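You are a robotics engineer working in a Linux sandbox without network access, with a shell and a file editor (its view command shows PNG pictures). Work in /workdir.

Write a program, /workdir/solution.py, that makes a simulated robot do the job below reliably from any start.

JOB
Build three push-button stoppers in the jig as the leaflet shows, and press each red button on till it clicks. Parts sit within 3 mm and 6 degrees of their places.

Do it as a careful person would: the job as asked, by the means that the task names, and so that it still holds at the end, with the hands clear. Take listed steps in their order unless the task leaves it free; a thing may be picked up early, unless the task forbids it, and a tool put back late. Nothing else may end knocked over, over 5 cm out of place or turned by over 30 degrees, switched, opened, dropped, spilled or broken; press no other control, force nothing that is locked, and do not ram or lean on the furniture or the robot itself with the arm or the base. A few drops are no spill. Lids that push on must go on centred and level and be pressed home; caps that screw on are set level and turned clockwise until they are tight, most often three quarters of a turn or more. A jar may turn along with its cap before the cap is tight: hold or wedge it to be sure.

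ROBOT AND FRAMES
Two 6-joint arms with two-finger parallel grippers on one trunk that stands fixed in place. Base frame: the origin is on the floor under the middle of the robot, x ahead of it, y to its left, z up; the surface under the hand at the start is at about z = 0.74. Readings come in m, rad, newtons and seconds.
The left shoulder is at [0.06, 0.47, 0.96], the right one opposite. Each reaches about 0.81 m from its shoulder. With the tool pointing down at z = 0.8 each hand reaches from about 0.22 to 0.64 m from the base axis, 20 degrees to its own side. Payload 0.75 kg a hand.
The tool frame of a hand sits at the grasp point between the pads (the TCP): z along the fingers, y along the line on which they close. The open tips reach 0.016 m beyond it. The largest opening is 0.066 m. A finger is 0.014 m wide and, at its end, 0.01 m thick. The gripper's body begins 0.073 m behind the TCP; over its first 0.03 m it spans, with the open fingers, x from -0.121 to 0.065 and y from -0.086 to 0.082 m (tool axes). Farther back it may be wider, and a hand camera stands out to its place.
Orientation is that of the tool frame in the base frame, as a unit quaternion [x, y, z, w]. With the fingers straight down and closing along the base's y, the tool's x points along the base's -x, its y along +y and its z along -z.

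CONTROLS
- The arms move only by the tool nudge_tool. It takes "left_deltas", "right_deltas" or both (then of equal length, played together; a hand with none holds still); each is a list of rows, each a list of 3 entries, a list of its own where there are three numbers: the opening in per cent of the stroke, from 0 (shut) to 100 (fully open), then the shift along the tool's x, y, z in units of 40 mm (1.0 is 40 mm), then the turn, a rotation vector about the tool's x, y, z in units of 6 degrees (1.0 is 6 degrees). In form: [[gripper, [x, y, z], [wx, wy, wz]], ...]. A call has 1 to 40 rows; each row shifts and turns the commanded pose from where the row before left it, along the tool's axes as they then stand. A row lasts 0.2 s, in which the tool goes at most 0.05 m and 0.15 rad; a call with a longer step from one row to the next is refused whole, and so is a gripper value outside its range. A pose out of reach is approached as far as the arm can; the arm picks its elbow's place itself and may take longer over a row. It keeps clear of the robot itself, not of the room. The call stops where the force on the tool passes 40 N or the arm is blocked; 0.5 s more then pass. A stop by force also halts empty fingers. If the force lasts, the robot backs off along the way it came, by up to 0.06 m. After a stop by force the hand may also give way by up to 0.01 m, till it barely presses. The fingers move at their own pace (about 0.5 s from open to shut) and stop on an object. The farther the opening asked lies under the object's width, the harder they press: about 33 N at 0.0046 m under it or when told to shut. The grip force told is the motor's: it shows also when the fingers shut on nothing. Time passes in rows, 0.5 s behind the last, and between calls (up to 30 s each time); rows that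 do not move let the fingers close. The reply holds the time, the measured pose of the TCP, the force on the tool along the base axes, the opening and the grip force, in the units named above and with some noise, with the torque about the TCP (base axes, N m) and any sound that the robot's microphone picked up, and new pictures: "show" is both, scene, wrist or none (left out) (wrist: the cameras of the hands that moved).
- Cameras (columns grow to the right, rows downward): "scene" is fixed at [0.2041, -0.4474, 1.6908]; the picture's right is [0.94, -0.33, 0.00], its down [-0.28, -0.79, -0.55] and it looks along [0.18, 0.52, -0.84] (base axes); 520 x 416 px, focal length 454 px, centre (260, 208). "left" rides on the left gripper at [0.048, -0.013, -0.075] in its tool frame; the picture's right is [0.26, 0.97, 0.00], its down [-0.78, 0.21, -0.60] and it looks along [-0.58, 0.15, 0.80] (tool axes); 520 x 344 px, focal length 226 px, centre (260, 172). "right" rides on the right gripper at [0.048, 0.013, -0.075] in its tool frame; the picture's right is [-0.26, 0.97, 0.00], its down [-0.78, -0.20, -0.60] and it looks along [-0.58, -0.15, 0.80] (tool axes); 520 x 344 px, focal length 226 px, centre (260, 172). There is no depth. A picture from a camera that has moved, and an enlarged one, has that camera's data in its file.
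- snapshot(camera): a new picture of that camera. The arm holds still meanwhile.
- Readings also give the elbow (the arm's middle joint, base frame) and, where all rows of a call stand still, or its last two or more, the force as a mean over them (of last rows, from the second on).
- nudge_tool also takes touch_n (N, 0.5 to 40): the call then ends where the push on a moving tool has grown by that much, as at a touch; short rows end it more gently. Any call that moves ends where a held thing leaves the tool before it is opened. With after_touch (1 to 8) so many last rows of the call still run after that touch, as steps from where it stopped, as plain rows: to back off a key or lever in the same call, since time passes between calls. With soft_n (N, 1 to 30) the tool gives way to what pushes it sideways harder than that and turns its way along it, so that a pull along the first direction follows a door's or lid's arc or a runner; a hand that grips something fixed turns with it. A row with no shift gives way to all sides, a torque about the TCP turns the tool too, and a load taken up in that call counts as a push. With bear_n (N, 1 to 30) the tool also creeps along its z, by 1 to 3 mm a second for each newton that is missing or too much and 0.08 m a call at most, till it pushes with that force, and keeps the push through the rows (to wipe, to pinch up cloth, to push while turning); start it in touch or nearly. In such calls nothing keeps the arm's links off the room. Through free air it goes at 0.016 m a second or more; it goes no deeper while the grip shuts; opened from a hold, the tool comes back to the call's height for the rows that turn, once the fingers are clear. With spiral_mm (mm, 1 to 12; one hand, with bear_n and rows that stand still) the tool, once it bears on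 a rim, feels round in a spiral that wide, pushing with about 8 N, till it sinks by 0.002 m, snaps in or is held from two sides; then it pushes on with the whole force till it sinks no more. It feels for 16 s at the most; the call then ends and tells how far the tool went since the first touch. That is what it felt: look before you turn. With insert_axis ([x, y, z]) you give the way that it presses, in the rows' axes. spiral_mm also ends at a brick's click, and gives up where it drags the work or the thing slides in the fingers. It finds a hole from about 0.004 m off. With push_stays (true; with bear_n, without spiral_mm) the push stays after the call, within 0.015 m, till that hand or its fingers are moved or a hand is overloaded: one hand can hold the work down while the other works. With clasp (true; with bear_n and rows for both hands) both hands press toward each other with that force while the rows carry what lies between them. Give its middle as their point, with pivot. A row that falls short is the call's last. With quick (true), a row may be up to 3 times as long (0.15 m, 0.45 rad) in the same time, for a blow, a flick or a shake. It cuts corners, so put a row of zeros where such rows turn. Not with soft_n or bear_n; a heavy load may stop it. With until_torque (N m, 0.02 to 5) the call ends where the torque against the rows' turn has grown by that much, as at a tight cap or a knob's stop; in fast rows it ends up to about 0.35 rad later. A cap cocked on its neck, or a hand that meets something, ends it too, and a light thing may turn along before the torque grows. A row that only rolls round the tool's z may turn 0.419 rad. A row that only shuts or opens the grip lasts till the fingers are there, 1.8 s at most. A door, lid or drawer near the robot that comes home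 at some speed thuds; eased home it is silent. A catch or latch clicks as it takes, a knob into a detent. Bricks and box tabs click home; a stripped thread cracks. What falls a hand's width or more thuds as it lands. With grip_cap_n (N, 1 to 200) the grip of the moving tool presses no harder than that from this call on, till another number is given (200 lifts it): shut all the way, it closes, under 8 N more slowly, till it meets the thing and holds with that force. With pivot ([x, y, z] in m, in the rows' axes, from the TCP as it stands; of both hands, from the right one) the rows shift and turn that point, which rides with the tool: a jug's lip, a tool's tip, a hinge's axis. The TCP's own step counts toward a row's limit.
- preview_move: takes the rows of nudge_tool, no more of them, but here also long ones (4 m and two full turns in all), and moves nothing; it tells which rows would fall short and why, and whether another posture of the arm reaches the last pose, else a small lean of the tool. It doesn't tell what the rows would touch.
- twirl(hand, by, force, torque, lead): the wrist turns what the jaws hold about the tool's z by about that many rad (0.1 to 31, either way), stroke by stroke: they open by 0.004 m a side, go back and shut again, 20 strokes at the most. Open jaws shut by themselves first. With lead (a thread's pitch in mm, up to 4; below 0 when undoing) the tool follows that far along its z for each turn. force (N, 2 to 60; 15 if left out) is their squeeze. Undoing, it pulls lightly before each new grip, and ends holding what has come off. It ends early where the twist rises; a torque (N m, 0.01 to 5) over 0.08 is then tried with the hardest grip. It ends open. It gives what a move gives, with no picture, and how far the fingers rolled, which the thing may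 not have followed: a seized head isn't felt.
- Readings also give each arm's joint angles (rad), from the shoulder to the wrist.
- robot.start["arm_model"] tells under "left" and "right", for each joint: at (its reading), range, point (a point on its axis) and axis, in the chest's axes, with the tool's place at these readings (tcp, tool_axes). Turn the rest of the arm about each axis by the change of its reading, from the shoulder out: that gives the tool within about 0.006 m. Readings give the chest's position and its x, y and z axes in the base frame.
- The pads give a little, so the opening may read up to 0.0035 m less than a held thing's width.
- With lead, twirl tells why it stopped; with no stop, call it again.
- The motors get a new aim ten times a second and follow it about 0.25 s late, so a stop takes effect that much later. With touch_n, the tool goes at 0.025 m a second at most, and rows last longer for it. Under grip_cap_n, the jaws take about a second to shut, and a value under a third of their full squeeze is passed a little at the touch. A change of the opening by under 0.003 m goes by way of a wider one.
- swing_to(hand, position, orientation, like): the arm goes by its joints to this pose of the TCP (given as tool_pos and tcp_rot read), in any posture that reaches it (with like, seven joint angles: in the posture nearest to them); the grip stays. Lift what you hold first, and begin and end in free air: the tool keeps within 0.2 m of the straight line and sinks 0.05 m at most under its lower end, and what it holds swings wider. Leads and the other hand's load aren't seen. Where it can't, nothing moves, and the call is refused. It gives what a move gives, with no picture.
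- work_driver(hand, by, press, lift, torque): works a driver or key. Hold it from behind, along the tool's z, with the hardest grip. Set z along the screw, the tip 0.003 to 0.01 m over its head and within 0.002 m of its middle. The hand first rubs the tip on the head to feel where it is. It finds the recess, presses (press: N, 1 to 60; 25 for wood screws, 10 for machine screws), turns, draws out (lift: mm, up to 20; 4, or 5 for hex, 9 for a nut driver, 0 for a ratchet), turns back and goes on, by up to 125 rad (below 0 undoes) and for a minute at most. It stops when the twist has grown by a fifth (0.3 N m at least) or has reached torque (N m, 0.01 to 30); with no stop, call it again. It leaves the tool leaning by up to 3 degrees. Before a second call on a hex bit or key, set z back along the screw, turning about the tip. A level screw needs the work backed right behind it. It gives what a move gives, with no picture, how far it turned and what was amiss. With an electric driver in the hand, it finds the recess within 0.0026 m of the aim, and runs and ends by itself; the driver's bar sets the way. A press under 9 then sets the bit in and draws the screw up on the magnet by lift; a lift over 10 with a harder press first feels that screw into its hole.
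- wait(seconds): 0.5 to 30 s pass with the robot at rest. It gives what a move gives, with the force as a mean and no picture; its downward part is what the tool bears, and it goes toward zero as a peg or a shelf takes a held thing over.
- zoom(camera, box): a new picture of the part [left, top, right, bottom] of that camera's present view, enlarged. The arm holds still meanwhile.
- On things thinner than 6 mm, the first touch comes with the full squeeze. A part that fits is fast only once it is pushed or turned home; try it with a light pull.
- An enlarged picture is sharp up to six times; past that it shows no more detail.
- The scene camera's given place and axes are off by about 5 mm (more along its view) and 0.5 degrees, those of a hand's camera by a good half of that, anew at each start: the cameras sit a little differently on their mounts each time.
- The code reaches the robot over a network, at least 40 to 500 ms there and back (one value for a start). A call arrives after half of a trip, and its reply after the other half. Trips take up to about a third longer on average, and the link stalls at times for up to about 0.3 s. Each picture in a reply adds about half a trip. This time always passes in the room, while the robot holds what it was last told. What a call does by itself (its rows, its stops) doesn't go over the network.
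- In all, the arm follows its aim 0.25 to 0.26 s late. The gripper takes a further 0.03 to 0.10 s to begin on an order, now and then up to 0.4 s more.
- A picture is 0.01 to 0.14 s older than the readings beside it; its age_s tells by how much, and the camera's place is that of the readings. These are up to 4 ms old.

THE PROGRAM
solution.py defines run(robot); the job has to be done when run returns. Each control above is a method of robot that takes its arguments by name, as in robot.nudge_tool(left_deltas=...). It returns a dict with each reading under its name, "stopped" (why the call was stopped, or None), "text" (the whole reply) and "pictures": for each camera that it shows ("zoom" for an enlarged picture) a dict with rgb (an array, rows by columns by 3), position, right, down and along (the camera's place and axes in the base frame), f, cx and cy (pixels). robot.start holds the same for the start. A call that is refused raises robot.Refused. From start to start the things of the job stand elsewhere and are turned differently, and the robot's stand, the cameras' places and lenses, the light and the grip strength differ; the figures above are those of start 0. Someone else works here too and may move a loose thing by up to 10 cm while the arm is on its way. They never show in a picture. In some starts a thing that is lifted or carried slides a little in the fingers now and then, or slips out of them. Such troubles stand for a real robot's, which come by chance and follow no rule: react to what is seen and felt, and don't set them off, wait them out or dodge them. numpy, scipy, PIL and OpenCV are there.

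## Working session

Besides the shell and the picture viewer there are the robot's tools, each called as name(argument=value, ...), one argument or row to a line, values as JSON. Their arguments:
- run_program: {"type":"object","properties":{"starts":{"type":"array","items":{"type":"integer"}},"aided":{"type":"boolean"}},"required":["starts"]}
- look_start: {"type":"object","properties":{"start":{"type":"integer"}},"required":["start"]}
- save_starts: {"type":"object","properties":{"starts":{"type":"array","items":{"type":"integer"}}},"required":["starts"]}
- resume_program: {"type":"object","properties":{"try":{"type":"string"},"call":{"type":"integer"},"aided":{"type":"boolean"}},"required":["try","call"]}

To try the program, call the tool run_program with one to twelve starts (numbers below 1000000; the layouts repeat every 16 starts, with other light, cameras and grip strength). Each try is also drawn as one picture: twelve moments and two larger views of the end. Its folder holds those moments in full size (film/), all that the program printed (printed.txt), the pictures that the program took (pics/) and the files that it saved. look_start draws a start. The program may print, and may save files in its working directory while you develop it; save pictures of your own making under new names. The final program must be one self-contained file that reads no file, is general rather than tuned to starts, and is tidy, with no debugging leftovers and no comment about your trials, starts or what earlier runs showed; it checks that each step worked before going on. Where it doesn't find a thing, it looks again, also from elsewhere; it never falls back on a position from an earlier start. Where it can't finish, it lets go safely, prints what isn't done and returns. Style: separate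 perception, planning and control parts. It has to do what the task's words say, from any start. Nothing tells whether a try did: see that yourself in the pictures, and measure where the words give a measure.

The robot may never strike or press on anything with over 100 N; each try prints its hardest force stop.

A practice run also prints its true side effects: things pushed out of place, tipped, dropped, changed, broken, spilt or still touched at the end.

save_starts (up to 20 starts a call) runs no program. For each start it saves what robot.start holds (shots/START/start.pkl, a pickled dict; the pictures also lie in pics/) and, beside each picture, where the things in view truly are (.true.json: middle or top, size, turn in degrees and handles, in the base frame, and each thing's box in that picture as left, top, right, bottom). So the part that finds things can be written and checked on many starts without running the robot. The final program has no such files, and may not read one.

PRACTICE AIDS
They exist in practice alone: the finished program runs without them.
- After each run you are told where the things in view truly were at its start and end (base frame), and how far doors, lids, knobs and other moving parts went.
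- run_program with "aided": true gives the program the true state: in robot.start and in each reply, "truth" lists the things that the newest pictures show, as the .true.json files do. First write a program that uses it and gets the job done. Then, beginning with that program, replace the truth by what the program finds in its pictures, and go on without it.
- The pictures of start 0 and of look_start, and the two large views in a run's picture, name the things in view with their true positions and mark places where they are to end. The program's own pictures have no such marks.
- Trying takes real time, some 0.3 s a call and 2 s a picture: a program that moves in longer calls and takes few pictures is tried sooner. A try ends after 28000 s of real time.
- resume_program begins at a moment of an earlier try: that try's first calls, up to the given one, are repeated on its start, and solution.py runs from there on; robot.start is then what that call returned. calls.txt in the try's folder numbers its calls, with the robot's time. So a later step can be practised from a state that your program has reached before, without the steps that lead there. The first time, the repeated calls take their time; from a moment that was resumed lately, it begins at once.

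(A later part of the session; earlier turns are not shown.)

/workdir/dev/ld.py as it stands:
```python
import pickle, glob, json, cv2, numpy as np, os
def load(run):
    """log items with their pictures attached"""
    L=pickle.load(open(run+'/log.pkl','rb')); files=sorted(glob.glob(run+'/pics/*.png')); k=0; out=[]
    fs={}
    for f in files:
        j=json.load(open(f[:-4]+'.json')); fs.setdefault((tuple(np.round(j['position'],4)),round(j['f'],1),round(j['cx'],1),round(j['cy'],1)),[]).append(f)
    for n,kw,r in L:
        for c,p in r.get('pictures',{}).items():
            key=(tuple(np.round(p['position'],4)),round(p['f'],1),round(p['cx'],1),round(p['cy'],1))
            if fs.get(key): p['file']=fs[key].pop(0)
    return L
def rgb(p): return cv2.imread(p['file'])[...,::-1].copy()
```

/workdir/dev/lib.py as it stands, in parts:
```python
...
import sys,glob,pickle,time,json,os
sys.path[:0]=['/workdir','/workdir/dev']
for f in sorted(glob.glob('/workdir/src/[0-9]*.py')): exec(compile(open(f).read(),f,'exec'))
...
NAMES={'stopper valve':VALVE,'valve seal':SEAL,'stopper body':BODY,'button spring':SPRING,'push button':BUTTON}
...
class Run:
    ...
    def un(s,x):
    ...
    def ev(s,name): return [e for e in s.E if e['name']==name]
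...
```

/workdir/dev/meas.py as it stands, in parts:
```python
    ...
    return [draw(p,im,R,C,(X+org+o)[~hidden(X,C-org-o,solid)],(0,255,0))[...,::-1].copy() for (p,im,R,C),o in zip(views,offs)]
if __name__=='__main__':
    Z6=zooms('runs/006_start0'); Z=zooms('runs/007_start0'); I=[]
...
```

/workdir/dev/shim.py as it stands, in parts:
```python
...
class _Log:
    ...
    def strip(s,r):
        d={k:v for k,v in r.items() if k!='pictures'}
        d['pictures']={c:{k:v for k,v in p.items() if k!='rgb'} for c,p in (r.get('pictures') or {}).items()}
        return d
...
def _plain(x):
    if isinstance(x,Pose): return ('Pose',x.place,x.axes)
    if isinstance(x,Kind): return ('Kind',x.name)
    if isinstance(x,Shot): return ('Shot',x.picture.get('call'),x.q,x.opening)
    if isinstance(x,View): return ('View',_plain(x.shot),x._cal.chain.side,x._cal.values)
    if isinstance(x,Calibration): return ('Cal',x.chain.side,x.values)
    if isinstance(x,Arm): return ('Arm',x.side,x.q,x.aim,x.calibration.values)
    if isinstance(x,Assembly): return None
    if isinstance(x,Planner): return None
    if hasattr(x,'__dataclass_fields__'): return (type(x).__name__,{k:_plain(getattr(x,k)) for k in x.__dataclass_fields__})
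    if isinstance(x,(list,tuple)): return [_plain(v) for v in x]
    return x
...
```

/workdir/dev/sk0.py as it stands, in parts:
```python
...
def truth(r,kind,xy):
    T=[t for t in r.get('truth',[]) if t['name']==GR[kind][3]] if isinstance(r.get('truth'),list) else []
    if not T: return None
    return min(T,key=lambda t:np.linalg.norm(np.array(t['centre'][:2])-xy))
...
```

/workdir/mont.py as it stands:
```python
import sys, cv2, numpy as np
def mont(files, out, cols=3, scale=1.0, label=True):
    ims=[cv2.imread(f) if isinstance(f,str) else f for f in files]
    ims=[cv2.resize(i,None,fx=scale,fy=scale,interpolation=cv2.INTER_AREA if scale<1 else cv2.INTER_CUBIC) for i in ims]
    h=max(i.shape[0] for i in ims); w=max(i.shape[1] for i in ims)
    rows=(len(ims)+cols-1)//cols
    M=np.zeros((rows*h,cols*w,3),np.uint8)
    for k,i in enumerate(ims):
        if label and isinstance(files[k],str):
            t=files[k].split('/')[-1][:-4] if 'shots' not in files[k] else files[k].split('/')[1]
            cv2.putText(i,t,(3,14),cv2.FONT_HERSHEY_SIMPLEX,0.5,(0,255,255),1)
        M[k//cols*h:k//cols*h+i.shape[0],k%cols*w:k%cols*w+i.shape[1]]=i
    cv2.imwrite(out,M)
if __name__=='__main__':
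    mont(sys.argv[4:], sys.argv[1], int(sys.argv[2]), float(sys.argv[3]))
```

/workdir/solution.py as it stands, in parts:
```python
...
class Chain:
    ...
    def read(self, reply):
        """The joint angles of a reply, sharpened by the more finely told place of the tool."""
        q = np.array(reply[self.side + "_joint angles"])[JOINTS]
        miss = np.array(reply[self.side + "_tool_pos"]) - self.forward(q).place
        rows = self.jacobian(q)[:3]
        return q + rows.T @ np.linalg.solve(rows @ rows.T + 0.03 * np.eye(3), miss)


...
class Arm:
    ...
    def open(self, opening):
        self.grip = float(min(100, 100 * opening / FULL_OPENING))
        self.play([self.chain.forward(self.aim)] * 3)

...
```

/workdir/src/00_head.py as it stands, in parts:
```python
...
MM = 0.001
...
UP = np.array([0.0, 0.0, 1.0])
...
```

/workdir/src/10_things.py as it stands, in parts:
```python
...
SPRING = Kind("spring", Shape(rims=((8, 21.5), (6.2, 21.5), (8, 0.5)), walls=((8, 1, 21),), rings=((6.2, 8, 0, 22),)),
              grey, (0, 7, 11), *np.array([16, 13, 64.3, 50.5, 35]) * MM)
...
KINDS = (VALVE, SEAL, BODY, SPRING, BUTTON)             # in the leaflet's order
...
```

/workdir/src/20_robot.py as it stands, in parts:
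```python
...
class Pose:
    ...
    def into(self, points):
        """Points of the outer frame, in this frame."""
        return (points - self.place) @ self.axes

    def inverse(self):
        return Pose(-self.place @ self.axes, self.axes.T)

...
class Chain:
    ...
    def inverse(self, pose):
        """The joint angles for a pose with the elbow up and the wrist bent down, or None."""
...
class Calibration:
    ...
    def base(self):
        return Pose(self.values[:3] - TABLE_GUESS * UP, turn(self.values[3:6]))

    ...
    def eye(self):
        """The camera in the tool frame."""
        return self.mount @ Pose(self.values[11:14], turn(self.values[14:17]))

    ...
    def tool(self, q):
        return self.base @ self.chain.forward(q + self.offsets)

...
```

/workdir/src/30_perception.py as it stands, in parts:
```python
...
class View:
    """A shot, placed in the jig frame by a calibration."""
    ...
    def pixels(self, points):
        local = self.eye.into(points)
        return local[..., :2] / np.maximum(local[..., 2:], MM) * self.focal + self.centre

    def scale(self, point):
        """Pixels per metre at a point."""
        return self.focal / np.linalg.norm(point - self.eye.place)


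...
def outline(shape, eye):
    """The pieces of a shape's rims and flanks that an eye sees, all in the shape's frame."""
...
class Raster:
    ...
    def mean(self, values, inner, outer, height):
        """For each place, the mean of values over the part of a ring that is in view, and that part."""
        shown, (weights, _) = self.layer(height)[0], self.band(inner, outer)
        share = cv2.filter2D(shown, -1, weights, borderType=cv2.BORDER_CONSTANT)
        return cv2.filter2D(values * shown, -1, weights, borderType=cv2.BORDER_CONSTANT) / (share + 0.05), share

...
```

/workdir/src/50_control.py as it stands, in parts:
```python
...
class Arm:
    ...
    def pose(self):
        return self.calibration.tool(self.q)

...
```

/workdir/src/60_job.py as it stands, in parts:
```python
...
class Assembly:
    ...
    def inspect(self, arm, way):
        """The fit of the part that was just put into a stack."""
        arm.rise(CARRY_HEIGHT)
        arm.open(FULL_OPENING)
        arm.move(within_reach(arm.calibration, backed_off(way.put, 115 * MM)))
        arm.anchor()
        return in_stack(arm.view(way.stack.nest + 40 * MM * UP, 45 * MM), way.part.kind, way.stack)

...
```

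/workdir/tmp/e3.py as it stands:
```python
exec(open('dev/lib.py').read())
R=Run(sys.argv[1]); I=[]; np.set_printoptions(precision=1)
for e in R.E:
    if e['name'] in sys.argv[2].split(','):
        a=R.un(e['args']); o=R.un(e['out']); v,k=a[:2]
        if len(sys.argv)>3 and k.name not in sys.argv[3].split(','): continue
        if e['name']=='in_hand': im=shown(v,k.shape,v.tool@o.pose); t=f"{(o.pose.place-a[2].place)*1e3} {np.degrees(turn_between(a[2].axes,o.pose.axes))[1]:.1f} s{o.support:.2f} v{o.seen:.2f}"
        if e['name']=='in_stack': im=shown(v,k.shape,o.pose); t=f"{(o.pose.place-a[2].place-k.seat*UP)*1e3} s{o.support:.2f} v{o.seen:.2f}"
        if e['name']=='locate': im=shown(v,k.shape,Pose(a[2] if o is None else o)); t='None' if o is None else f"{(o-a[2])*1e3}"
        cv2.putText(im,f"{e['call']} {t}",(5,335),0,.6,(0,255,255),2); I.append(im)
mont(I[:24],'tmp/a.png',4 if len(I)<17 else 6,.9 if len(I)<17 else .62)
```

run_program(
  starts=[0,1,2,3,4,5,6,7],
  aided=true,
)

```text
start 0: the program crashed; ended at 1058 s after 669 calls; force stops 0; side effects: none; picture: runs/025_start0/film.png
truly, at the start (base frame, m): stopper valve middle [0.337, 0.426, 0.765], turned 36.0 degrees; valve seal middle [0.517, 0.176, 0.746], turned -111.0 degrees; stopper body middle [0.41, 0.278, 0.76], turned 9.0 degrees; button spring middle [0.396, -0.154, 0.751], turned -143.0 degrees; stopper valve middle [0.608, 0.211, 0.765], turned -72.0 degrees; valve seal middle [0.664, 0.324, 0.746], turned 94.0 degrees; stopper body middle [0.345, -0.078, 0.76], turned -3.0 degrees; button spring middle [0.558, -0.066, 0.751], turned 16.0 degrees; stopper valve middle [0.603, 0.054, 0.765], turned 33.0 degrees; valve seal middle [0.494, 0.297, 0.746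], turned -173.0 degrees; stopper body middle [0.623, -0.222, 0.76], turned 177.0 degrees; button spring middle [0.394, -0.239, 0.751], turned -16.0 degrees; push button middle [0.351, -0.161, 0.746], turned -99.0 degrees; push button middle [0.461, -0.225, 0.746], turned 172.0 degrees; push button middle [0.474, -0.301, 0.746], turned -73.0 degrees
truly, at the end (base frame, m): stopper valve middle [0.44, 0.125, 0.779], turned 2.0 degrees; stopper body middle [0.439, 0.126, 0.781], turned -6.0 degrees; stopper body middle [0.44, 0.04, 0.781], turned 10.0 degrees; button spring middle [0.439, 0.126, 0.786], turned 46.0 degrees; stopper body middle [0.44, -0.046, 0.781], turned -160.0 degrees; push button middle [0.44, 0.125, 0.804], turned -50.0 degrees; push button middle [0.44, 0.04, 0.804], turned -166.0 degrees; push button middle [0.44, -0.045, 0.804], turned -46.0 degrees; ribbed pressure screw middle [0.375, 0.615, 0.753], turned -90.0 degrees; screw base middle [0.42, 0.74, 0.758], turned -90.0 degrees; blue handled key middle [0.59, 0.595, 0.779], turned 0.0 degrees; silvered liner middle [0.59, 0.73, 0.829], turned 90.0 degrees
Looking again: a spring is not where it was.
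Traceback (most recent call last):
  File "solution.py", line 1295, in run
    _pk.dump(_RB.items,open('log.pkl','wb')); _pk.dump(_EV,open('events.pkl','wb')); print('calls',len(_RB.items),'real',round(_tm.time()-t),'cpu',round(_tm.process_time()))
                                              ~~~~~~~~^^^^^^^^^^^^^^^^^^^^^^^^^^^^^
AttributeError: Can't get local object 'Assembly.press.<locals>.<lambda>'

start 1: the program ran to its end; ended at 1076 s after 599 calls; force stops 0; side effects: none; picture: runs/025_start1/film.png
truly, at the start (base frame, m): stopper valve middle [0.479, 0.325, 0.765], turned 140.0 degrees; valve seal middle [0.503, 0.127, 0.746], turned 171.0 degrees; stopper body middle [0.311, 0.159, 0.76], turned -26.0 degrees; button spring middle [0.465, -0.046, 0.751], turned -4.0 degrees; stopper valve middle [0.499, 0.039, 0.765], turned -38.0 degrees; valve seal middle [0.421, 0.18, 0.746], turned -168.0 degrees; stopper body middle [0.499, -0.131, 0.76], turned 119.0 degrees; button spring middle [0.281, -0.117, 0.751], turned -113.0 degrees; stopper valve middle [0.574, 0.068, 0.765], turned 108.0 degrees; valve seal middle [0.332, 0.31, 0.746], turned -133.0 degrees; stopper body middle [0.528, -0.382, 0.76], turned -159.0 degrees; button spring middle [0.271, -0.347, 0.751], turned -24.0 degrees; push button middle [0.452, -0.289, 0.746], turned -95.0 degrees; push button middle [0.4, -0.426, 0.746], turned 117.0 degrees; push button middle [0.335, -0.307, 0.746], turned -124.0 degrees; blue handled key middle [0.54, 0.495, 0.779], turned 0.0 degrees
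truly, at the end (base frame, m): stopper valve middle [0.389, 0.025, 0.779], turned 105.0 degrees; valve seal middle [0.501, 0.131, 0.746], turned 177.0 degrees; stopper body middle [0.311, 0.159, 0.76], turned -26.0 degrees; valve seal middle [0.391, -0.06, 0.764], turned 175.0 degrees; stopper body middle [0.499, -0.131, 0.76], turned 119.0 degrees; button spring middle [0.281, -0.117, 0.751], turned -113.0 degrees; valve seal middle [0.389, 0.025, 0.764], turned -156.0 degrees; stopper body middle [0.528, -0.382, 0.76], turned -159.0 degrees; button spring middle [0.271, -0.347, 0.751], turned -24.0 degrees; push button middle [0.452, -0.289, 0.746], turned -95.0 degrees; push button middle [0.4, -0.426, 0.746], turned 117.0 degrees; push button middle [0.335, -0.307, 0.746], turned -124.0 degrees; leaflet middle [0.777, -0.091, 0.873], turned -99.0 degrees; blue handled key middle [0.54, 0.495, 0.779], turned 0.0 degrees
Looking again: a pose is out of reach.
Looking again: a pose is out of reach.
Looking again: a pose is out of reach.
Looking again: a pose is out of reach.
Looking again: a pose is out of reach.
Looking again: a pose is out of reach.
Not finished: a pose is out of reach.
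calls 600 real 1279 cpu 107

start 2: the program crashed; ended at 1337 s after 709 calls; force stops 0; side effects: stop button1 is still touched; picture: runs/025_start2/film.png
truly, at the start (base frame, m): stopper valve middle [0.524, 0.384, 0.765], turned 162.0 degrees; valve seal middle [0.27, 0.181, 0.746], turned 91.0 degrees; stopper body middle [0.462, 0.1, 0.76], turned -16.0 degrees; button spring middle [0.362, -0.147, 0.751], turned 171.0 degrees; stopper valve middle [0.433, 0.347, 0.765], turned 12.0 degrees; valve seal middle [0.344, 0.503, 0.746], turned -147.0 degrees; stopper body middle [0.482, 0.007, 0.76], turned -139.0 degrees; button spring middle [0.471, -0.223, 0.751], turned -115.0 degrees; stopper valve middle [0.532, 0.224, 0.765], turned 70.0 degrees; valve seal middle [0.433, 0.267, 0.746], turned -107.0 degrees; stopper body middle [0.467, -0.129, 0.76], turned -145.0 degrees; button spring middle [0.377, -0.198, 0.751], turned 103.0 degrees; push button middle [0.298, -0.2, 0.746], turned 42.0 degrees; push button middle [0.243, 0.072, 0.746], turned 39.0 degrees; push button middle [0.248, -0.301, 0.746], turned 79.0 degrees
truly, at the end (base frame, m): stopper body middle [0.339, 0.176, 0.781], turned -20.0 degrees; stopper body middle [0.339, 0.09, 0.781], turned -145.0 degrees; stopper body middle [0.339, 0.005, 0.781], turned -126.0 degrees; button spring middle [0.34, 0.089, 0.786], turned 131.0 degrees; push button middle [0.34, 0.09, 0.804], turned 29.0 degrees; push button middle [0.339, 0.005, 0.804], turned 112.0 degrees; ribbed pressure screw middle [0.275, 0.665, 0.753], turned -90.0 degrees; blue handled key middle [0.49, 0.645, 0.779], turned 0.0 degrees; screw base middle [0.32, 0.79, 0.758], turned -90.0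 degrees; silvered liner middle [0.49, 0.78, 0.829], turned 90.0 degrees; leaflet middle [0.735, 0.094, 0.873], turned -84.0 degrees
Looking again: a spring is not where it was.
Looking again: a spring is not where it was.
Looking again: a pose is out of reach.
Not finished: a pose is out of reach.
Traceback (most recent call last):
  File "solution.py", line 1295, in run
    _pk.dump(_RB.items,open('log.pkl','wb')); _pk.dump(_EV,open('events.pkl','wb')); print('calls',len(_RB.items),'real',round(_tm.time()-t),'cpu',round(_tm.process_time()))
                                              ~~~~~~~~^^^^^^^^^^^^^^^^^^^^^^^^^^^^^
AttributeError: Can't get local object 'Assembly.press.<locals>.<lambda>'

start 3: the program crashed; ended at 1257 s after 681 calls; force stops 0; side effects: none; picture: runs/025_start3/film.png
truly, at the start (base frame, m): stopper valve middle [0.268, 0.215, 0.765], turned 121.0 degrees; valve seal middle [0.328, 0.319, 0.746], turned 58.0 degrees; stopper body middle [0.5, 0.028, 0.76], turned 75.0 degrees; button spring middle [0.294, -0.188, 0.751], turned 165.0 degrees; stopper valve middle [0.613, 0.359, 0.765], turned 157.0 degrees; valve seal middle [0.491, 0.178, 0.746], turned 65.0 degrees; stopper body middle [0.442, -0.154, 0.76], turned -104.0 degrees; button spring middle [0.444, -0.236, 0.751], turned 160.0 degrees; stopper valve middle [0.336, 0.476, 0.765], turned 36.0 degrees; valve seal middle [0.413, 0.247, 0.746], turned 101.0 degrees; stopper body middle [0.316, 0.123, 0.76], turned 111.0 degrees; button spring middle [0.261, -0.078, 0.751], turned 163.0 degrees; push button middle [0.569, -0.127, 0.746], turned -152.0 degrees; push button middle [0.299, 0.039, 0.746], turned 120.0 degrees; push button middle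 [0.367, -0.243, 0.746], turned 77.0 degrees
truly, at the end (base frame, m): stopper body middle [0.389, 0.041, 0.781], turned 68.0 degrees; stopper body middle [0.39, -0.046, 0.781], turned -92.0 degrees; stopper body middle [0.39, 0.125, 0.781], turned 88.0 degrees; button spring middle [0.392, 0.124, 0.786], turned 142.0 degrees; push button middle [0.39, 0.04, 0.804], turned -128.0 degrees; push button middle [0.39, 0.124, 0.804], turned 105.0 degrees; push button middle [0.39, -0.046, 0.804], turned 93.0 degrees; ribbed pressure screw middle [0.325, 0.615, 0.753], turned -90.0 degrees; blue handled key middle [0.54, 0.595, 0.779], turned 0.0 degrees; screw base middle [0.37, 0.74, 0.758], turned -90.0 degrees; silvered liner middle [0.54, 0.73, 0.829], turned 90.0 degrees
Looking again: a spring is not where it was.
Traceback (most recent call last):
  File "solution.py", line 1295, in run
    _pk.dump(_RB.items,open('log.pkl','wb')); _pk.dump(_EV,open('events.pkl','wb')); print('calls',len(_RB.items),'real',round(_tm.time()-t),'cpu',round(_tm.process_time()))
                                              ~~~~~~~~^^^^^^^^^^^^^^^^^^^^^^^^^^^^^
AttributeError: Can't get local object 'Assembly.press.<locals>.<lambda>'

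start 4: the program crashed; ended at 1349 s after 767 calls; force stops 0; side effects: none; picture: runs/025_start4/film.png
truly, at the start (base frame, m): stopper valve middle [0.468, 0.397, 0.765], turned 146.0 degrees; valve seal middle [0.345, 0.375, 0.746], turned 78.0 degrees; stopper body middle [0.567, 0.15, 0.76], turned 161.0 degrees; button spring middle [0.341, -0.124, 0.751], turned 4.0 degrees; stopper valve middle [0.33, 0.459, 0.765], turned 148.0 degrees; valve seal middle [0.466, 0.481, 0.746], turned -170.0 degrees; stopper body middle [0.296, 0.251, 0.76], turned -79.0 degrees; button spring middle [0.498, 0.104, 0.751], turned 30.0 degrees; stopper valve middle [0.296, 0.043, 0.765], turned 53.0 degrees; valve seal middle [0.306, 0.118, 0.746], turned 24.0 degrees; stopper body middle [0.524, -0.082, 0.76], turned 151.0 degrees; button spring middle [0.296, -0.101, 0.751], turned -128.0 degrees; push button middle [0.543, 0.033, 0.746], turned 128.0 degrees; push button middle [0.482, 0.21, 0.746], turned -53.0 degrees; push button middle [0.406, -0.08, 0.746], turned 5.0 degrees; blue handled key middle [0.54, 0.695, 0.779], turned 0.0 degrees
truly, at the end (base frame, m): stopper body middle [0.39, 0.226, 0.781], turned 156.0 degrees; stopper body middle [0.39, 0.14, 0.781], turned -82.0 degrees; stopper body middle [0.39, 0.055, 0.781], turned 168.0 degrees; button spring middle [0.39, 0.14, 0.786], turned -92.0 degrees; push button middle [0.39, 0.14, 0.804], turned 126.0 degrees; push button middle [0.39, 0.226, 0.804], turned -58.0 degrees; push button middle [0.39, 0.055, 0.804], turned 14.0 degrees; blue handled key middle [0.54, 0.695, 0.779], turned 0.0 degrees; screw base middle [0.37, 0.84, 0.758], turned -90.0 degrees;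 silvered liner middle [0.54, 0.83, 0.829], turned 90.0 degrees
Looking again: a spring is not where it was.
Looking again: a spring is not where it was.
Looking again: a spring is not where it was.
Looking again: a spring is not where it was.
Traceback (most recent call last):
  File "solution.py", line 1295, in run
    _pk.dump(_RB.items,open('log.pkl','wb')); _pk.dump(_EV,open('events.pkl','wb')); print('calls',len(_RB.items),'real',round(_tm.time()-t),'cpu',round(_tm.process_time()))
                                              ~~~~~~~~^^^^^^^^^^^^^^^^^^^^^^^^^^^^^
AttributeError: Can't get local object 'Assembly.press.<locals>.<lambda>'

start 5: the program crashed; ended at 1548 s after 810 calls; force stops 0; side effects: none; picture: runs/025_start5/film.png
truly, at the start (base frame, m): stopper valve middle [0.379, 0.394, 0.765], turned 59.0 degrees; valve seal middle [0.304, 0.271, 0.746], turned -29.0 degrees; stopper body middle [0.302, 0.137, 0.76], turned -74.0 degrees; button spring middle [0.344, -0.23, 0.751], turned 162.0 degrees; stopper valve middle [0.406, 0.292, 0.765], turned -106.0 degrees; stopper body middle [0.509, 0.082, 0.76], turned -156.0 degrees; button spring middle [0.629, -0.085, 0.751], turned 160.0 degrees; stopper valve middle [0.596, 0.501, 0.765], turned -175.0 degrees; valve seal middle [0.672, 0.26, 0.746], turned -169.0 degrees; stopper body middle [0.553, -0.067, 0.76], turned -177.0 degrees; button spring middle [0.442, -0.195, 0.751], turned -9.0 degrees; push button middle [0.329, -0.151, 0.746], turned -159.0 degrees; push button middle [0.393, -0.127, 0.746], turned -174.0 degrees; push button middle [0.315, 0.061, 0.746], turned 83.0 degrees
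truly, at the end (base frame, m): stopper body middle [0.391, 0.089, 0.781], turned -95.0 degrees; stopper body middle [0.39, 0.176, 0.781], turned -157.0 degrees; button spring middle [0.389, 0.089, 0.786], turned -173.0 degrees; stopper body middle [0.39, 0.005, 0.781], turned -164.0 degrees; push button middle [0.39, 0.005, 0.804], turned -155.0 degrees; push button middle [0.39, -0.129, 0.746], turned -174.0 degrees; push button middle [0.39, 0.175, 0.804], turned 56.0 degrees; blue handled key middle [0.54, 0.645, 0.779], turned 0.0 degrees; screw base middle [0.37, 0.79, 0.758], turned -90.0 degrees; leaflet middle [0.766, -0.02, 0.873], turned -86.0 degrees; silvered liner middle [0.54, 0.78, 0.829], turned 90.0 degrees
Looking again: a spring is not where it was.
Looking again: there is no spring in the fingers.
Looking again: a spring is not where it was.
Looking again: a spring is not where it was.
Looking again: there is no spring in the fingers.
Looking again: a pose is out of reach.
Not finished: a pose is out of reach.
Traceback (most recent call last):
  File "solution.py", line 1295, in run
    _pk.dump(_RB.items,open('log.pkl','wb')); _pk.dump(_EV,open('events.pkl','wb')); print('calls',len(_RB.items),'real',round(_tm.time()-t),'cpu',round(_tm.process_time()))
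                                              ~~~~~~~~^^^^^^^^^^^^^^^^^^^^^^^^^^^^^
AttributeError: Can't get local object 'Assembly.press.<locals>.<lambda>'

start 6: the program crashed; ended at 1316 s after 719 calls; force stops 0; side effects: none; picture: runs/025_start6/film.png
truly, at the start (base frame, m): stopper valve middle [0.423, 0.26, 0.765], turned -169.0 degrees; valve seal middle [0.468, 0.187, 0.746], turned 84.0 degrees; stopper body middle [0.551, 0.039, 0.76], turned 84.0 degrees; button spring middle [0.617, -0.225, 0.751], turned 176.0 degrees; stopper valve middle [0.34, 0.158, 0.765], turned -149.0 degrees; valve seal middle [0.345, -0.026, 0.746], turned -59.0 degrees; stopper body middle [0.565, -0.055, 0.76], turned -130.0 degrees; button spring middle [0.562, -0.301, 0.751], turned 14.0 degrees; stopper valve middle [0.441, 0.346, 0.765], turned -70.0 degrees; valve seal middle [0.591, 0.138, 0.746], turned -45.0 degrees; stopper body middle [0.583, -0.16, 0.76], turned 7.0 degrees; button spring middle [0.468, -0.252, 0.751], turned -69.0 degrees; push button middle [0.502, -0.177, 0.746], turned 27.0 degrees; push button middle [0.41, -0.313, 0.746], turned 161.0 degrees; push button middle [0.376, -0.14, 0.746], turned 155.0 degrees
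truly, at the end (base frame, m): stopper body middle [0.44, 0.075, 0.781], turned 80.0 degrees; button spring middle [0.44, 0.075, 0.786], turned -159.0 degrees; stopper body middle [0.439, -0.095, 0.781], turned -120.0 degrees; stopper body middle [0.439, -0.011, 0.781], turned 29.0 degrees; push button middle [0.44, -0.095, 0.804], turned -7.0 degrees; push button middle [0.44, -0.01, 0.804], turned -172.0 degrees; push button middle [0.44, 0.075, 0.804], turned -164.0 degrees; blue handled key middle [0.59, 0.545, 0.779], turned 0.0 degrees
Looking again: the fingers landed on something beside a valve.
Looking again: a spring is not where it was.
Traceback (most recent call last):
  File "solution.py", line 1295, in run
    _pk.dump(_RB.items,open('log.pkl','wb')); _pk.dump(_EV,open('events.pkl','wb')); print('calls',len(_RB.items),'real',round(_tm.time()-t),'cpu',round(_tm.process_time()))
                                              ~~~~~~~~^^^^^^^^^^^^^^^^^^^^^^^^^^^^^
AttributeError: Can't get local object 'Assembly.press.<locals>.<lambda>'

start 7: the program crashed; ended at 1013 s after 668 calls; force stops 0; side effects: none; picture: runs/025_start7/film.png
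truly, at the start (base frame, m): stopper valve middle [0.609, -0.07, 0.765], turned -98.0 degrees; valve seal middle [0.307, 0.2, 0.746], turned 70.0 degrees; stopper body middle [0.493, -0.102, 0.76], turned -73.0 degrees; button spring middle [0.492, -0.167, 0.751], turned 7.0 degrees; stopper valve middle [0.341, 0.117, 0.765], turned -83.0 degrees; valve seal middle [0.419, 0.198, 0.746], turned 75.0 degrees; stopper body middle [0.311, -0.186, 0.76], turned -85.0 degrees; button spring middle [0.546, -0.213, 0.751], turned 172.0 degrees; stopper valve middle [0.291, -0.01, 0.765], turned -134.0 degrees; valve seal middle [0.6, 0.2, 0.746], turned 27.0 degrees; stopper body middle [0.481, -0.391, 0.76], turned -133.0 degrees; button spring middle [0.582, -0.496, 0.751], turned 159.0 degrees; push button middle [0.593, -0.174, 0.746], turned 82.0 degrees; push button middle [0.319, -0.452, 0.746], turned -152.0 degrees; push button middle [0.286, -0.312, 0.746], turned 158.0 degrees; ribbed pressure screw middle [0.325, 0.415, 0.753], turned -90.0 degrees
truly, at the end (base frame, m): stopper valve middle [0.391, -0.16, 0.779], turned -38.0 degrees; stopper body middle [0.391, -0.16, 0.781], turned -70.0 degrees; valve seal middle [0.391, -0.16, 0.764], turned 21.0 degrees; stopper body middle [0.39, -0.246, 0.781], turned -71.0 degrees; valve seal middle [0.389, -0.075, 0.764], turned -6.0 degrees; stopper body middle [0.389, -0.075, 0.781], turned -94.0 degrees; push button middle [0.389, -0.075, 0.804], turned 102.0 degrees; push button middle [0.39, -0.246, 0.804], turned -123.0 degrees; push button middle [0.391, -0.16, 0.804], turned 165.0 degrees; screw base middle [0.37, 0.54, 0.758], turned -90.0 degrees; ribbed pressure screw middle [0.325, 0.415, 0.753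], turned -90.0 degrees; silvered liner middle [0.54, 0.53, 0.829], turned 90.0 degrees; parts block middle [0.302, 0.73, 0.746], turned -90.0 degrees; blue handled key middle [0.54, 0.395, 0.779], turned 0.0 degrees
Traceback (most recent call last):
  File "solution.py", line 1295, in run
    _pk.dump(_RB.items,open('log.pkl','wb')); _pk.dump(_EV,open('events.pkl','wb')); print('calls',len(_RB.items),'real',round(_tm.time()-t),'cpu',round(_tm.process_time()))
                                              ~~~~~~~~^^^^^^^^^^^^^^^^^^^^^^^^^^^^^
AttributeError: Can't get local object 'Assembly.press.<locals>.<lambda>'
```

```bash
cd /workdir && sed -i "s/^    if isinstance(x,Planner): return None/    if isinstance(x,Planner) or callable(x): return None/" dev/shim.py && cat > dev/replay.py <<'E'
"""python3 dev/replay.py runs/NNN_startS : rebuild events.pkl by feeding the run's own solution.py its logged replies"""
import sys,os,pickle; sys.path.insert(0,'/workdir/dev')
from ld import load,rgb
run=os.path.abspath(sys.argv[1]); L=load(run)
def full(r):
    r=dict(r); r['pictures']={c:dict(p,rgb=rgb(p)) for c,p in r['pictures'].items() if 'file' in p}; return r
class R:
    class Refused(Exception): pass
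    start=full(L[0][2]); i=0
    def __getattr__(s,n):
        def f(**kw):
            s.i+=1; assert L[s.i][0]==n,(s.i,n,L[s.i][0]); return full(L[s.i][2])
        return f
src=open(run+'/solution.py').read().replace("isinstance(x,Planner): return","isinstance(x,Planner) or callable(x): return").replace("_pk.dump(_RB.items,open('log.pkl','wb')); ","")
os.chdir(run); g={'__name__':'__main__'}; exec(compile(src,'solution.py','exec'),globals()); run_=globals()['run']; run_(R())
E
(for s in 0 2 3 4; do OMP_NUM_THREADS=1 python3 dev/replay.py runs/025_start$s | tail -1; done) & (for s in 5 6 7; do OMP_NUM_THREADS=1 python3 dev/replay.py runs/025_start$s | tail -1; done); wait
```

```text
calls 670 real 73 cpu 73
calls 811 real 121 cpu 120
calls 710 real 76 cpu 76
calls 720 real 79 cpu 78
calls 682 real 64 cpu 64
calls 669 real 76 cpu 75
calls 768 real 113 cpu 115
```

```bash
cd /workdir && cat > tmp/e1.py <<'E'
exec(open('dev/lib.py').read())
for run in sys.argv[1:]:
    R=Run(run); print('==',run)
    for e in R.E:
        if e['name']=='carry_out':
            w=R.un(e['args'][1]); sub=[x for x in R.E if e['call']<=x['call']<e['end']]
            put=[x for x in sub if x['name']=='put']; pecks=sum(x['name']=='move' and x['kw'].get('rows')==5 for x in sub)
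            print(f"{w.part.kind.name[:3]}{w.side[0].upper()}{round(np.degrees(np.arcsin(-w.put.axes[2,0])))}{'' if w.stack else 'r'}@{e['call']}",f"p{pecks}" if pecks>1 else '',e.get('err','')[9:40],end='|')
    print()
E
python3 tmp/e1.py runs/025_*; python3 tmp/e3.py runs/025_start4 locate spring
```

```text
== runs/025_start0
valL0@65  |valL5@104  |valL28@138  |seaL0@177  |seaL0@210  |seaL15@244  |bodL0@279  |bodR10@315  |bodL10@353  |sprR0@391  a spring is not where it was')|sprR0@427 p2 |sprR15@471  |sprR15r@502  |sprL0@521  |butR0@552  |butR15@586  |butL28@621  |
== runs/025_start1
valL0@65  |valL20@99  |valR24@135  |seaL0@174  |seaL10@210 p3 |seaL28@259 p7 a pose is out of reach')|seaL28@352  a pose is out of reach')|seaL28@405  a pose is out of reach')|seaL28@463  a pose is out of reach')|seaL28@523  a pose is out of reach')|seaL28@578  a pose is out of reach')|
== runs/025_start2
valL0@77  |valL0@116  |valL0@152  |seaL0@187  |seaL0@221  |seaL0@255 p4 |bodR0@314  |bodL0@351  |bodL10@388  |sprR0@423  |sprR10@455 p2 |sprL28@495  a spring is not where it was')|sprL28@531  a spring is not where it was')|sprL28@567  |butL-5@600  |butR-10@635  |butR10@675  a pose is out of reach')|
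== runs/025_start3
valL0@65  |valL0@102  |valL5@139  |seaL0@176  |seaL0@210 p2 |seaL5@252 p5 |bodR0@333  |bodL0@370  |bodL10@407  |sprR0@444  |sprL0@475  |sprR5@506  a spring is not where it was')|sprR5@542  |butR0@574  |butL0@610  |butR10@644  |
== runs/025_start4
valL0@71  |valL0@108  |valL0@144  |seaL0@181  |seaL0@215  |seaL0@249  |bodL0@283  |bodL5@320  |bodR10@357  |sprL0@399  |sprR10@429  a spring is not where it was')|sprL10@466  a spring is not where it was')|sprL10@502  a spring is not where it was')|sprL10@538  a spring is not where it was')|sprL10@574 p2 |sprR10@614  |butL0@649  |butR10@685  |butL20@724  |
== runs/025_start5
valL0@83  |valL0@119  |valL0@154  |seaL0@193  |seaL0@226  |seaL20@259  |bodL0@295  |bodL5@336  |bodR15@373  |sprR0@410  a spring is not where it was')|sprR0@445  there is no spring in the finge|sprR0@488  |sprR15@518  a spring is not where it was')|sprR28@553  a spring is not where it was')|sprR28@589  |sprL24@621  there is no spring in the finge|sprR0r@666  |sprL0@688  |butR0@719  |butL0@752  |butR15@788  a pose is out of reach')|
== runs/025_start6
valL0@96  |valL10@131  |valR28@166  the fingers landed on something|valR28@210  |seaL0@251  |seaR0@287  |seaL10@323 p2 |bodR5@371  |bodR20@407  |bodL20@444  |sprR0@482  |sprR5@512  a spring is not where it was')|sprR5@547  |sprR20@580  |butR5@609  |butR0@643  |butR20@679 p2 |
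== runs/025_start7
valR0@71  |valL15@111  |valR28@148  |seaL15@189 p2 |seaL0r@243  |seaR0@263  |seaL0r@296  |seaR0@323  |bodR0@358  |bodR0@395  |bodR0@430  |sprR0@467  |sprR0@495  |sprR0@526  |butR0@556  |butR-5@591  |butR10@626  |
```

View /workdir/tmp/a.png

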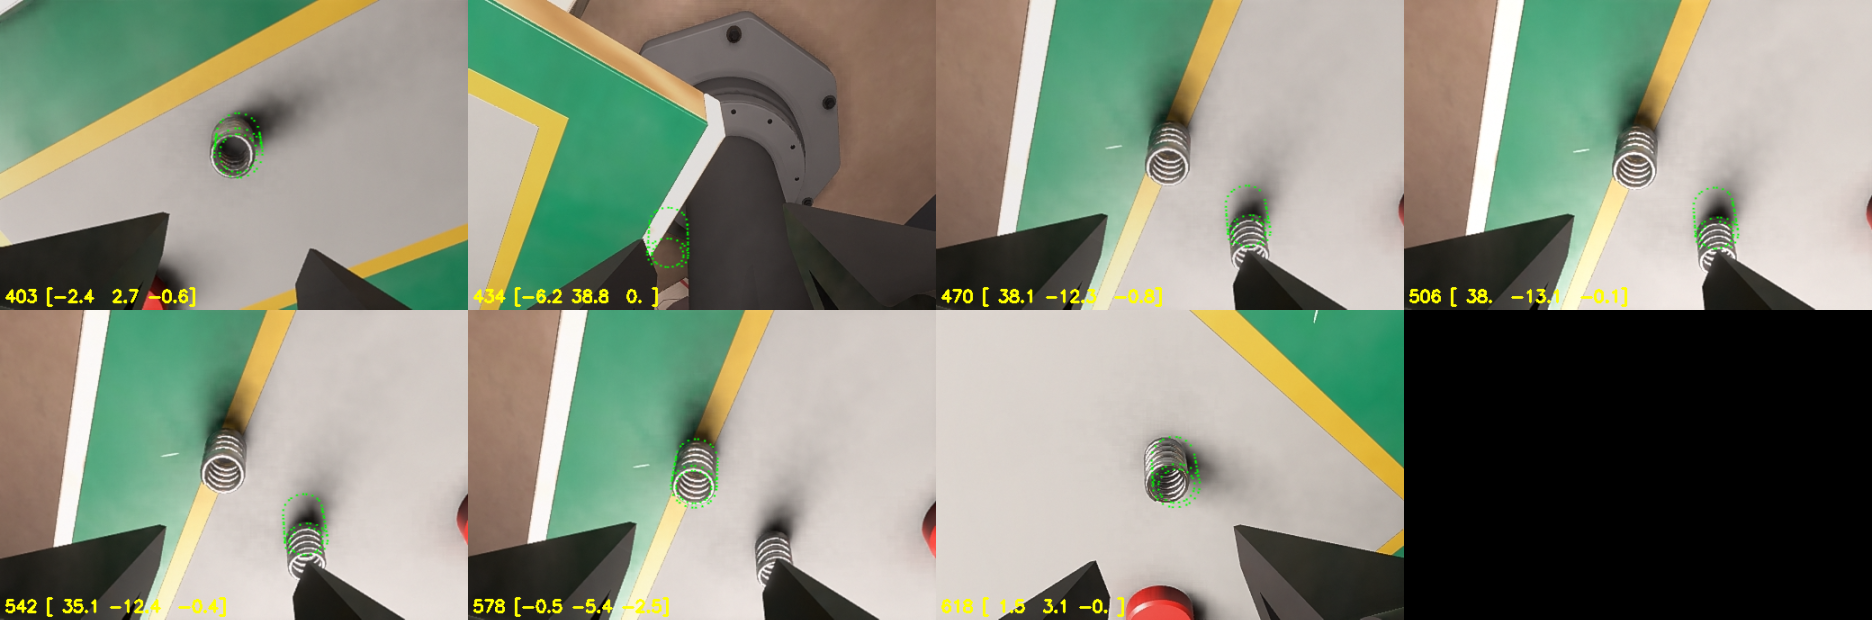

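```bash
cd /workdir && cat > tmp/s1.py <<'E'
exec(open('dev/lib.py').read())
D=[]
for run in sorted(glob.glob('runs/025_*')):
    R=Run(run)
    for e in R.E:
        if e['name'] in('locate','in_hand','in_stack') and e['args'][1][1]=='spring':
            a=R.un(e['args']); v=a[0]; D.append((run,e['name'],e['call'],v.shot,v.cal,a[2],R.un(e['out'])))
import __main__
pickle.dump(D,open('tmp/springs.pkl','wb'))
def crop(v,p,half=.019,S=260):
    c=v.pixels(p); h=half*v.scale(p); M=np.array([[S/2/h,0,S/2-c[0]*S/2/h],[0,S/2/h,S/2-c[1]*S/2/h]]); return M
I=[]
for name,n in (('locate',14),('in_hand',14)):
    d=[x for x in D if x[1]==name and x[6] is not None]
    for run,_,call,sh,cal,near,out in d[::max(1,len(d)//n)][:n]:
        v=View(sh,cal); pose=Pose(out) if name=='locate' else v.tool@out.pose
        M=crop(v,pose.out(11*MM*UP)); im=cv2.warpAffine(np.uint8(v.rgb)[...,::-1],M,(260,260),flags=cv2.INTER_CUBIC)
        for u in v.pixels(pose.out(outline(SPRING.shape,pose.into(v.eye.place))[:,::4].reshape(-1,3))): cv2.circle(im,tuple(np.int32(M@np.r_[u,1])),1,(0,255,0),-1)
        cv2.putText(im,f"{run[-1]} {call} {v.scale(pose.place)/1e3:.1f}",(3,255),0,.5,(0,255,255),1); I.append(im)
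mont(I,'tmp/a.png',7,1)
E
python3 tmp/s1.py
```

```text
(no output)
```

View /workdir/tmp/a.png

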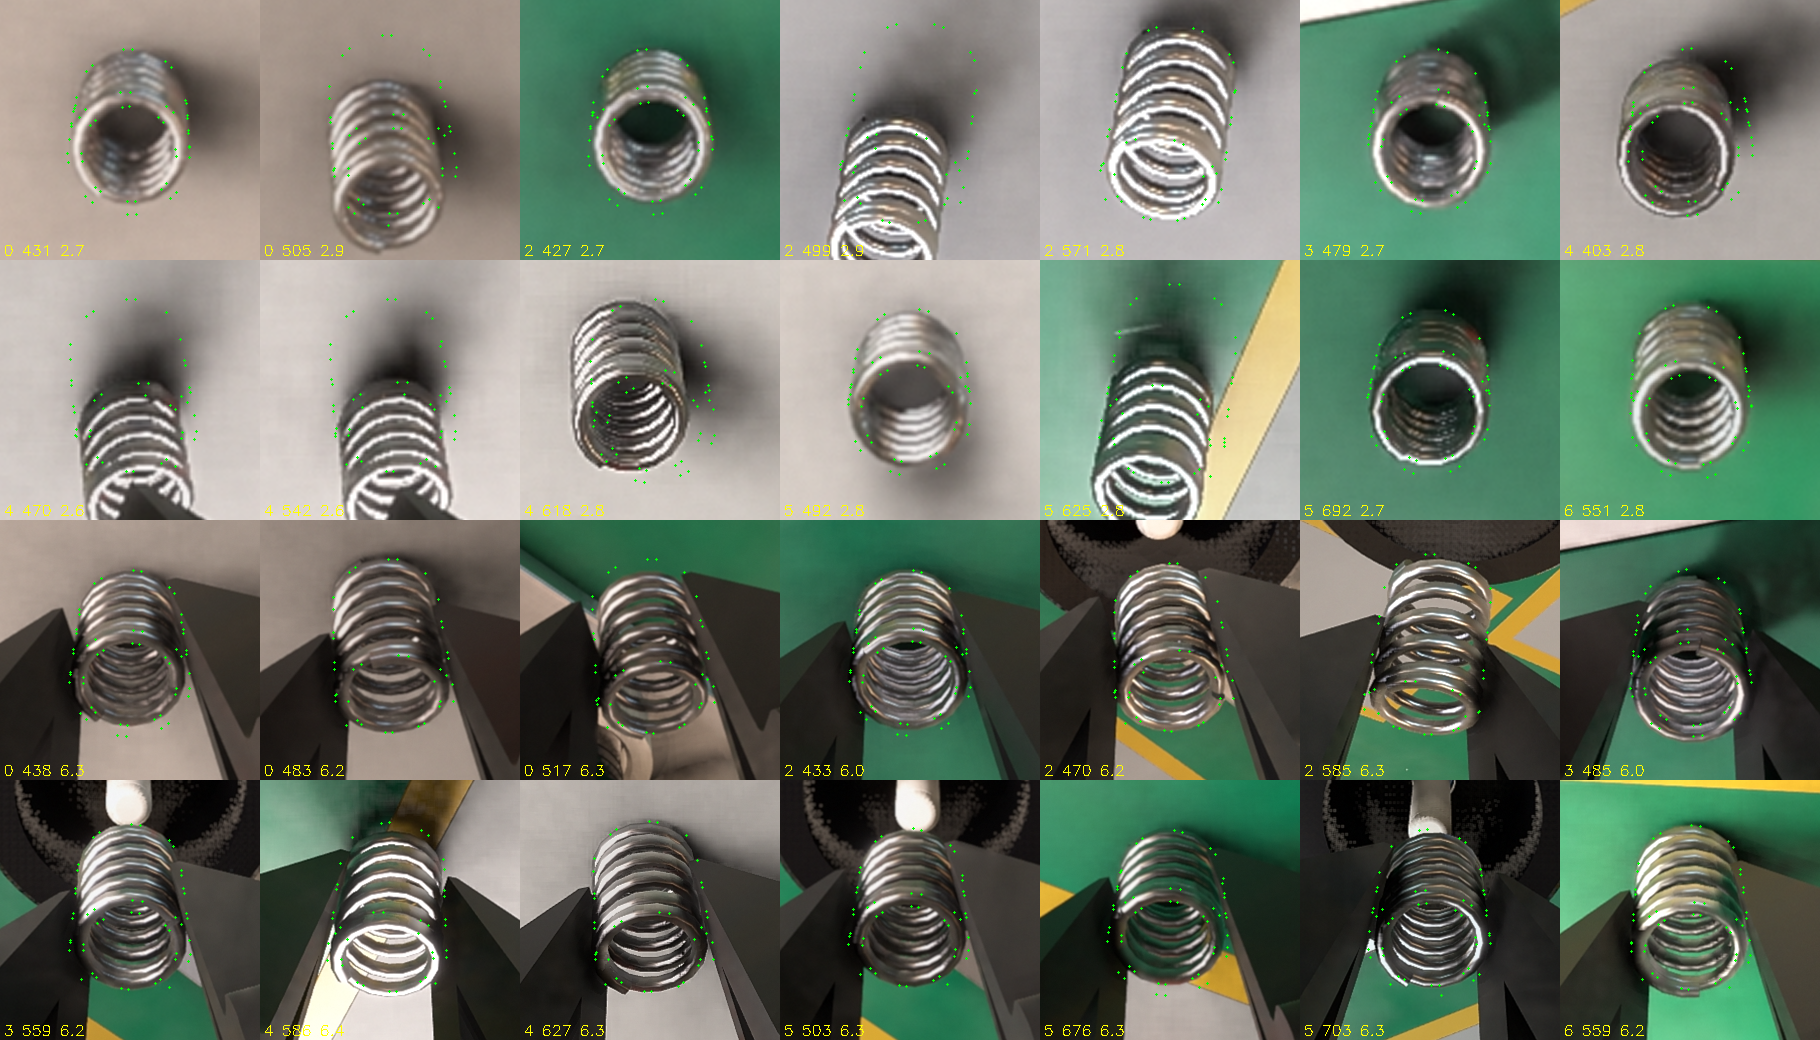

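```bash
cd /workdir && python3 - <<'E'
exec(open('dev/lib.py').read())
R=Run('runs/025_start4')
t=R.L[403][2]['truth']; print([x['name'] for x in t]); print(t[0])
names=set()
for n,k,r in R.L:
    for x in r.get('truth') or []: names.add(x['name'])
print(names)
print([x for x in R.L[0][2]['truth'] if x['name']=='button spring'][:1])
E
```

```text
['stopper valve', 'valve seal', 'stopper body', 'button spring', 'stopper valve', 'valve seal', 'stopper body', 'button spring', 'stopper valve', 'valve seal', 'stopper body', 'button spring', 'push button', 'push button', 'push button', 'leaflet']
{'name': 'stopper valve', 'centre': [0.39, 0.141, 0.779], 'size': [0.041, 0.041, 0.051], 'yaw': 111.0, 'tilt': 0, 'foot_top_z': [0.754, 0.805]}
{'push button', 'button spring', 'blue handled key', 'stopper valve', 'ribbed pressure screw', 'valve seal', 'leaflet', 'stopper body'}
[{'name': 'button spring', 'centre': [0.341, -0.124, 0.751], 'size': [0.016, 0.015, 0.022], 'yaw': 4.0, 'tilt': 0, 'foot_top_z': [0.74, 0.762]}]
```

```bash
cd /workdir && cat >> dev/lib.py <<'E'
def _jig(s):
    c=s.un(s.ev('calibrate')[-1]['out']); p=c.base.inverse().place
    return np.array([.39+.05*round((p[0]-.39)/.05),.04+.05*round((p[1]-.04)/.05),.74])
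def _truth(s,call,kind):
    """[(foot x,y,z in the jig frame, tilt)] as told with that call"""
    if not hasattr(s,'J'): s.J=_jig(s)
    return [(np.r_[t['centre'][:2],t['foot_top_z'][0]]-s.J,t['tilt']) for t in s.L[call][2].get('truth') or [] if NAMES.get(t['name']) is kind]
Run.truth=_truth
E
cat > tmp/s2.py <<'E'
exec(open('dev/lib.py').read())
np.set_printoptions(precision=1)
D=[];S=[]
for run in sorted(glob.glob('runs/025_*')):
    R=Run(run); err={}
    for e in R.E:
        if e['name']=='locate':
            a=R.un(e['args']); o=R.un(e['out']); T=R.truth(a[0].shot.picture['call'],a[1]); t=min([p for p,_ in T]+[np.ones(3)],key=lambda p:np.linalg.norm(p-a[2]))
            if a[1] is SPRING: D.append((run,e['call'],a[0].shot,a[0].cal,a[2],t))
            elif o is not None: err.setdefault(a[0].cal.chain.side,[]).append((o-t)*1e3)
        if e['name']=='find_parts' and len(e['args'][0])>1:
            V=[R.un(v) for v in e['args'][0]]; T={k:{} for k in KINDS}
            for v in V:
                for k in KINDS:
                    for p,_ in R.truth(v.shot.picture['call'],k):
                        if p[2]<.005: T[k][tuple(p.round(2))]=p
            S.append((run,e['call'],[(v.shot,v.cal) for v in V],{k.name:list(T[k].values()) for k in KINDS},[(x[0],x[1][1],x[2]) for x in e['out']]))
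    for s,v in err.items(): v=np.array(v); print(run[-6:],s,len(v),'mean',v.mean(0),'max',np.abs(v).max(0))
pickle.dump(D,open('tmp/springs.pkl','wb')); pickle.dump(S,open('tmp/surveys.pkl','wb'))
for k in KINDS:
    tr=[];fa=[];er=[]
    for run,call,V,T,F in S:
        F=[f for f in F if f[1]==k.name]
        for t in T[k.name]:
            m=[f for f in F if np.linalg.norm(f[2]-t)<.012]; tr.append(m[0][0] if m else 0); er+=[np.linalg.norm(m[0][2]-t)*1e3] if m else []
        fa+=[(round(f[0],2),tuple(np.int32(f[2][:2]*1e3).tolist())) for f in F if all(np.linalg.norm(f[2]-t)>.03 for t in T[k.name])]
    print(k.name,len(tr),'true',np.sort(tr)[:6].round(2).tolist(),'err',np.percentile(er,[50,90,100]),'false',[(float(a),b) for a,b in sorted(fa)[::-1][:6]])
E
python3 tmp/s2.py
```

```text
start0 left 9 mean [0.  0.  0.7] max [0.9 1.3 1.3]
start0 right 3 mean [ 0.3 -0.2 -0.4] max [0.7 0.4 0.7]
start1 left 10 mean [ 0.6 -0.1  1.7] max [1.2 0.8 2.3]
start1 right 1 mean [-0.7  0.1  1. ] max [0.7 0.1 1. ]
start2 left 9 mean [-0.8  0.   0.4] max [1.5 0.6 1.2]
start2 right 3 mean [-1.8 -0.5  0.5] max [2.5 0.6 1.2]
start3 left 9 mean [-0.4 -0.2  0.8] max [1.3 0.9 1.9]
start3 right 3 mean [0.2 0.3 0.8] max [0.7 0.8 2.6]
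start4 left 10 mean [0.1 0.2 0.3] max [0.8 0.8 1.2]
start4 right 2 mean [0.6 0.1 1. ] max [0.9 0.3 1.5]
start5 left 9 mean [ 0.1 -0.3  0.9] max [1.3 0.8 1.8]
start5 right 3 mean [-0.1  0.2 -0.2] max [0.6 0.3 0.5]
start6 left 5 mean [-1.2  0.7  0.7] max [2.4 1.2 1.6]
start6 right 8 mean [-0.2 -0.1  0.2] max [0.9 0.4 1.5]
start7 right 10 mean [ 0.2 -0.8  0.6] max [2.  3.3 2.3]
start7 left 4 mean [-0.7 -0.8  1.5] max [1.4 1.4 2. ]
valve 25 true [0.69, 0.7, 0.71, 0.71, 0.71, 0.72] err [1.1 2.5 3.5] false [(0.32, (312, -310)), (0.31, (312, -310)), (0.31, (208, 519)), (0.3, (312, -308)), (0.3, (312, -310)), (0.3, (312, -310))]
seal 32 true [0.73, 0.74, 0.75, 0.75, 0.75, 0.75] err [1.1 2.  2.7] false []
body 42 true [0.57, 0.58, 0.6, 0.6, 0.61, 0.62] err [1.3 1.8 2.9] false [(0.32, (-162, 150)), (0.3, (-162, 148)), (0.3, (-162, 13)), (0.29, (-162, 88)), (0.28, (-162, -79)), (0.28, (-163, 13))]
spring 69 true [0.3, 0.33, 0.33, 0.35, 0.36, 0.37] err [2.2 4.3 7.1] false [(0.39, (-64, 334)), (0.39, (-104, 402)), (0.39, (-150, 264)), (0.39, (-150, 172)), (0.38, (286, -151)), (0.38, (261, -420))]
button 84 true [0.51, 0.51, 0.53, 0.53, 0.54, 0.56] err [1.1 2.5 3.2] false [(0.17, (207, -259)), (0.17, (163, -145)), (0.14, (-89, -113)), (0.13, (160, -136)), (0.12, (199, 4)), (0.12, (136, 33))]
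```

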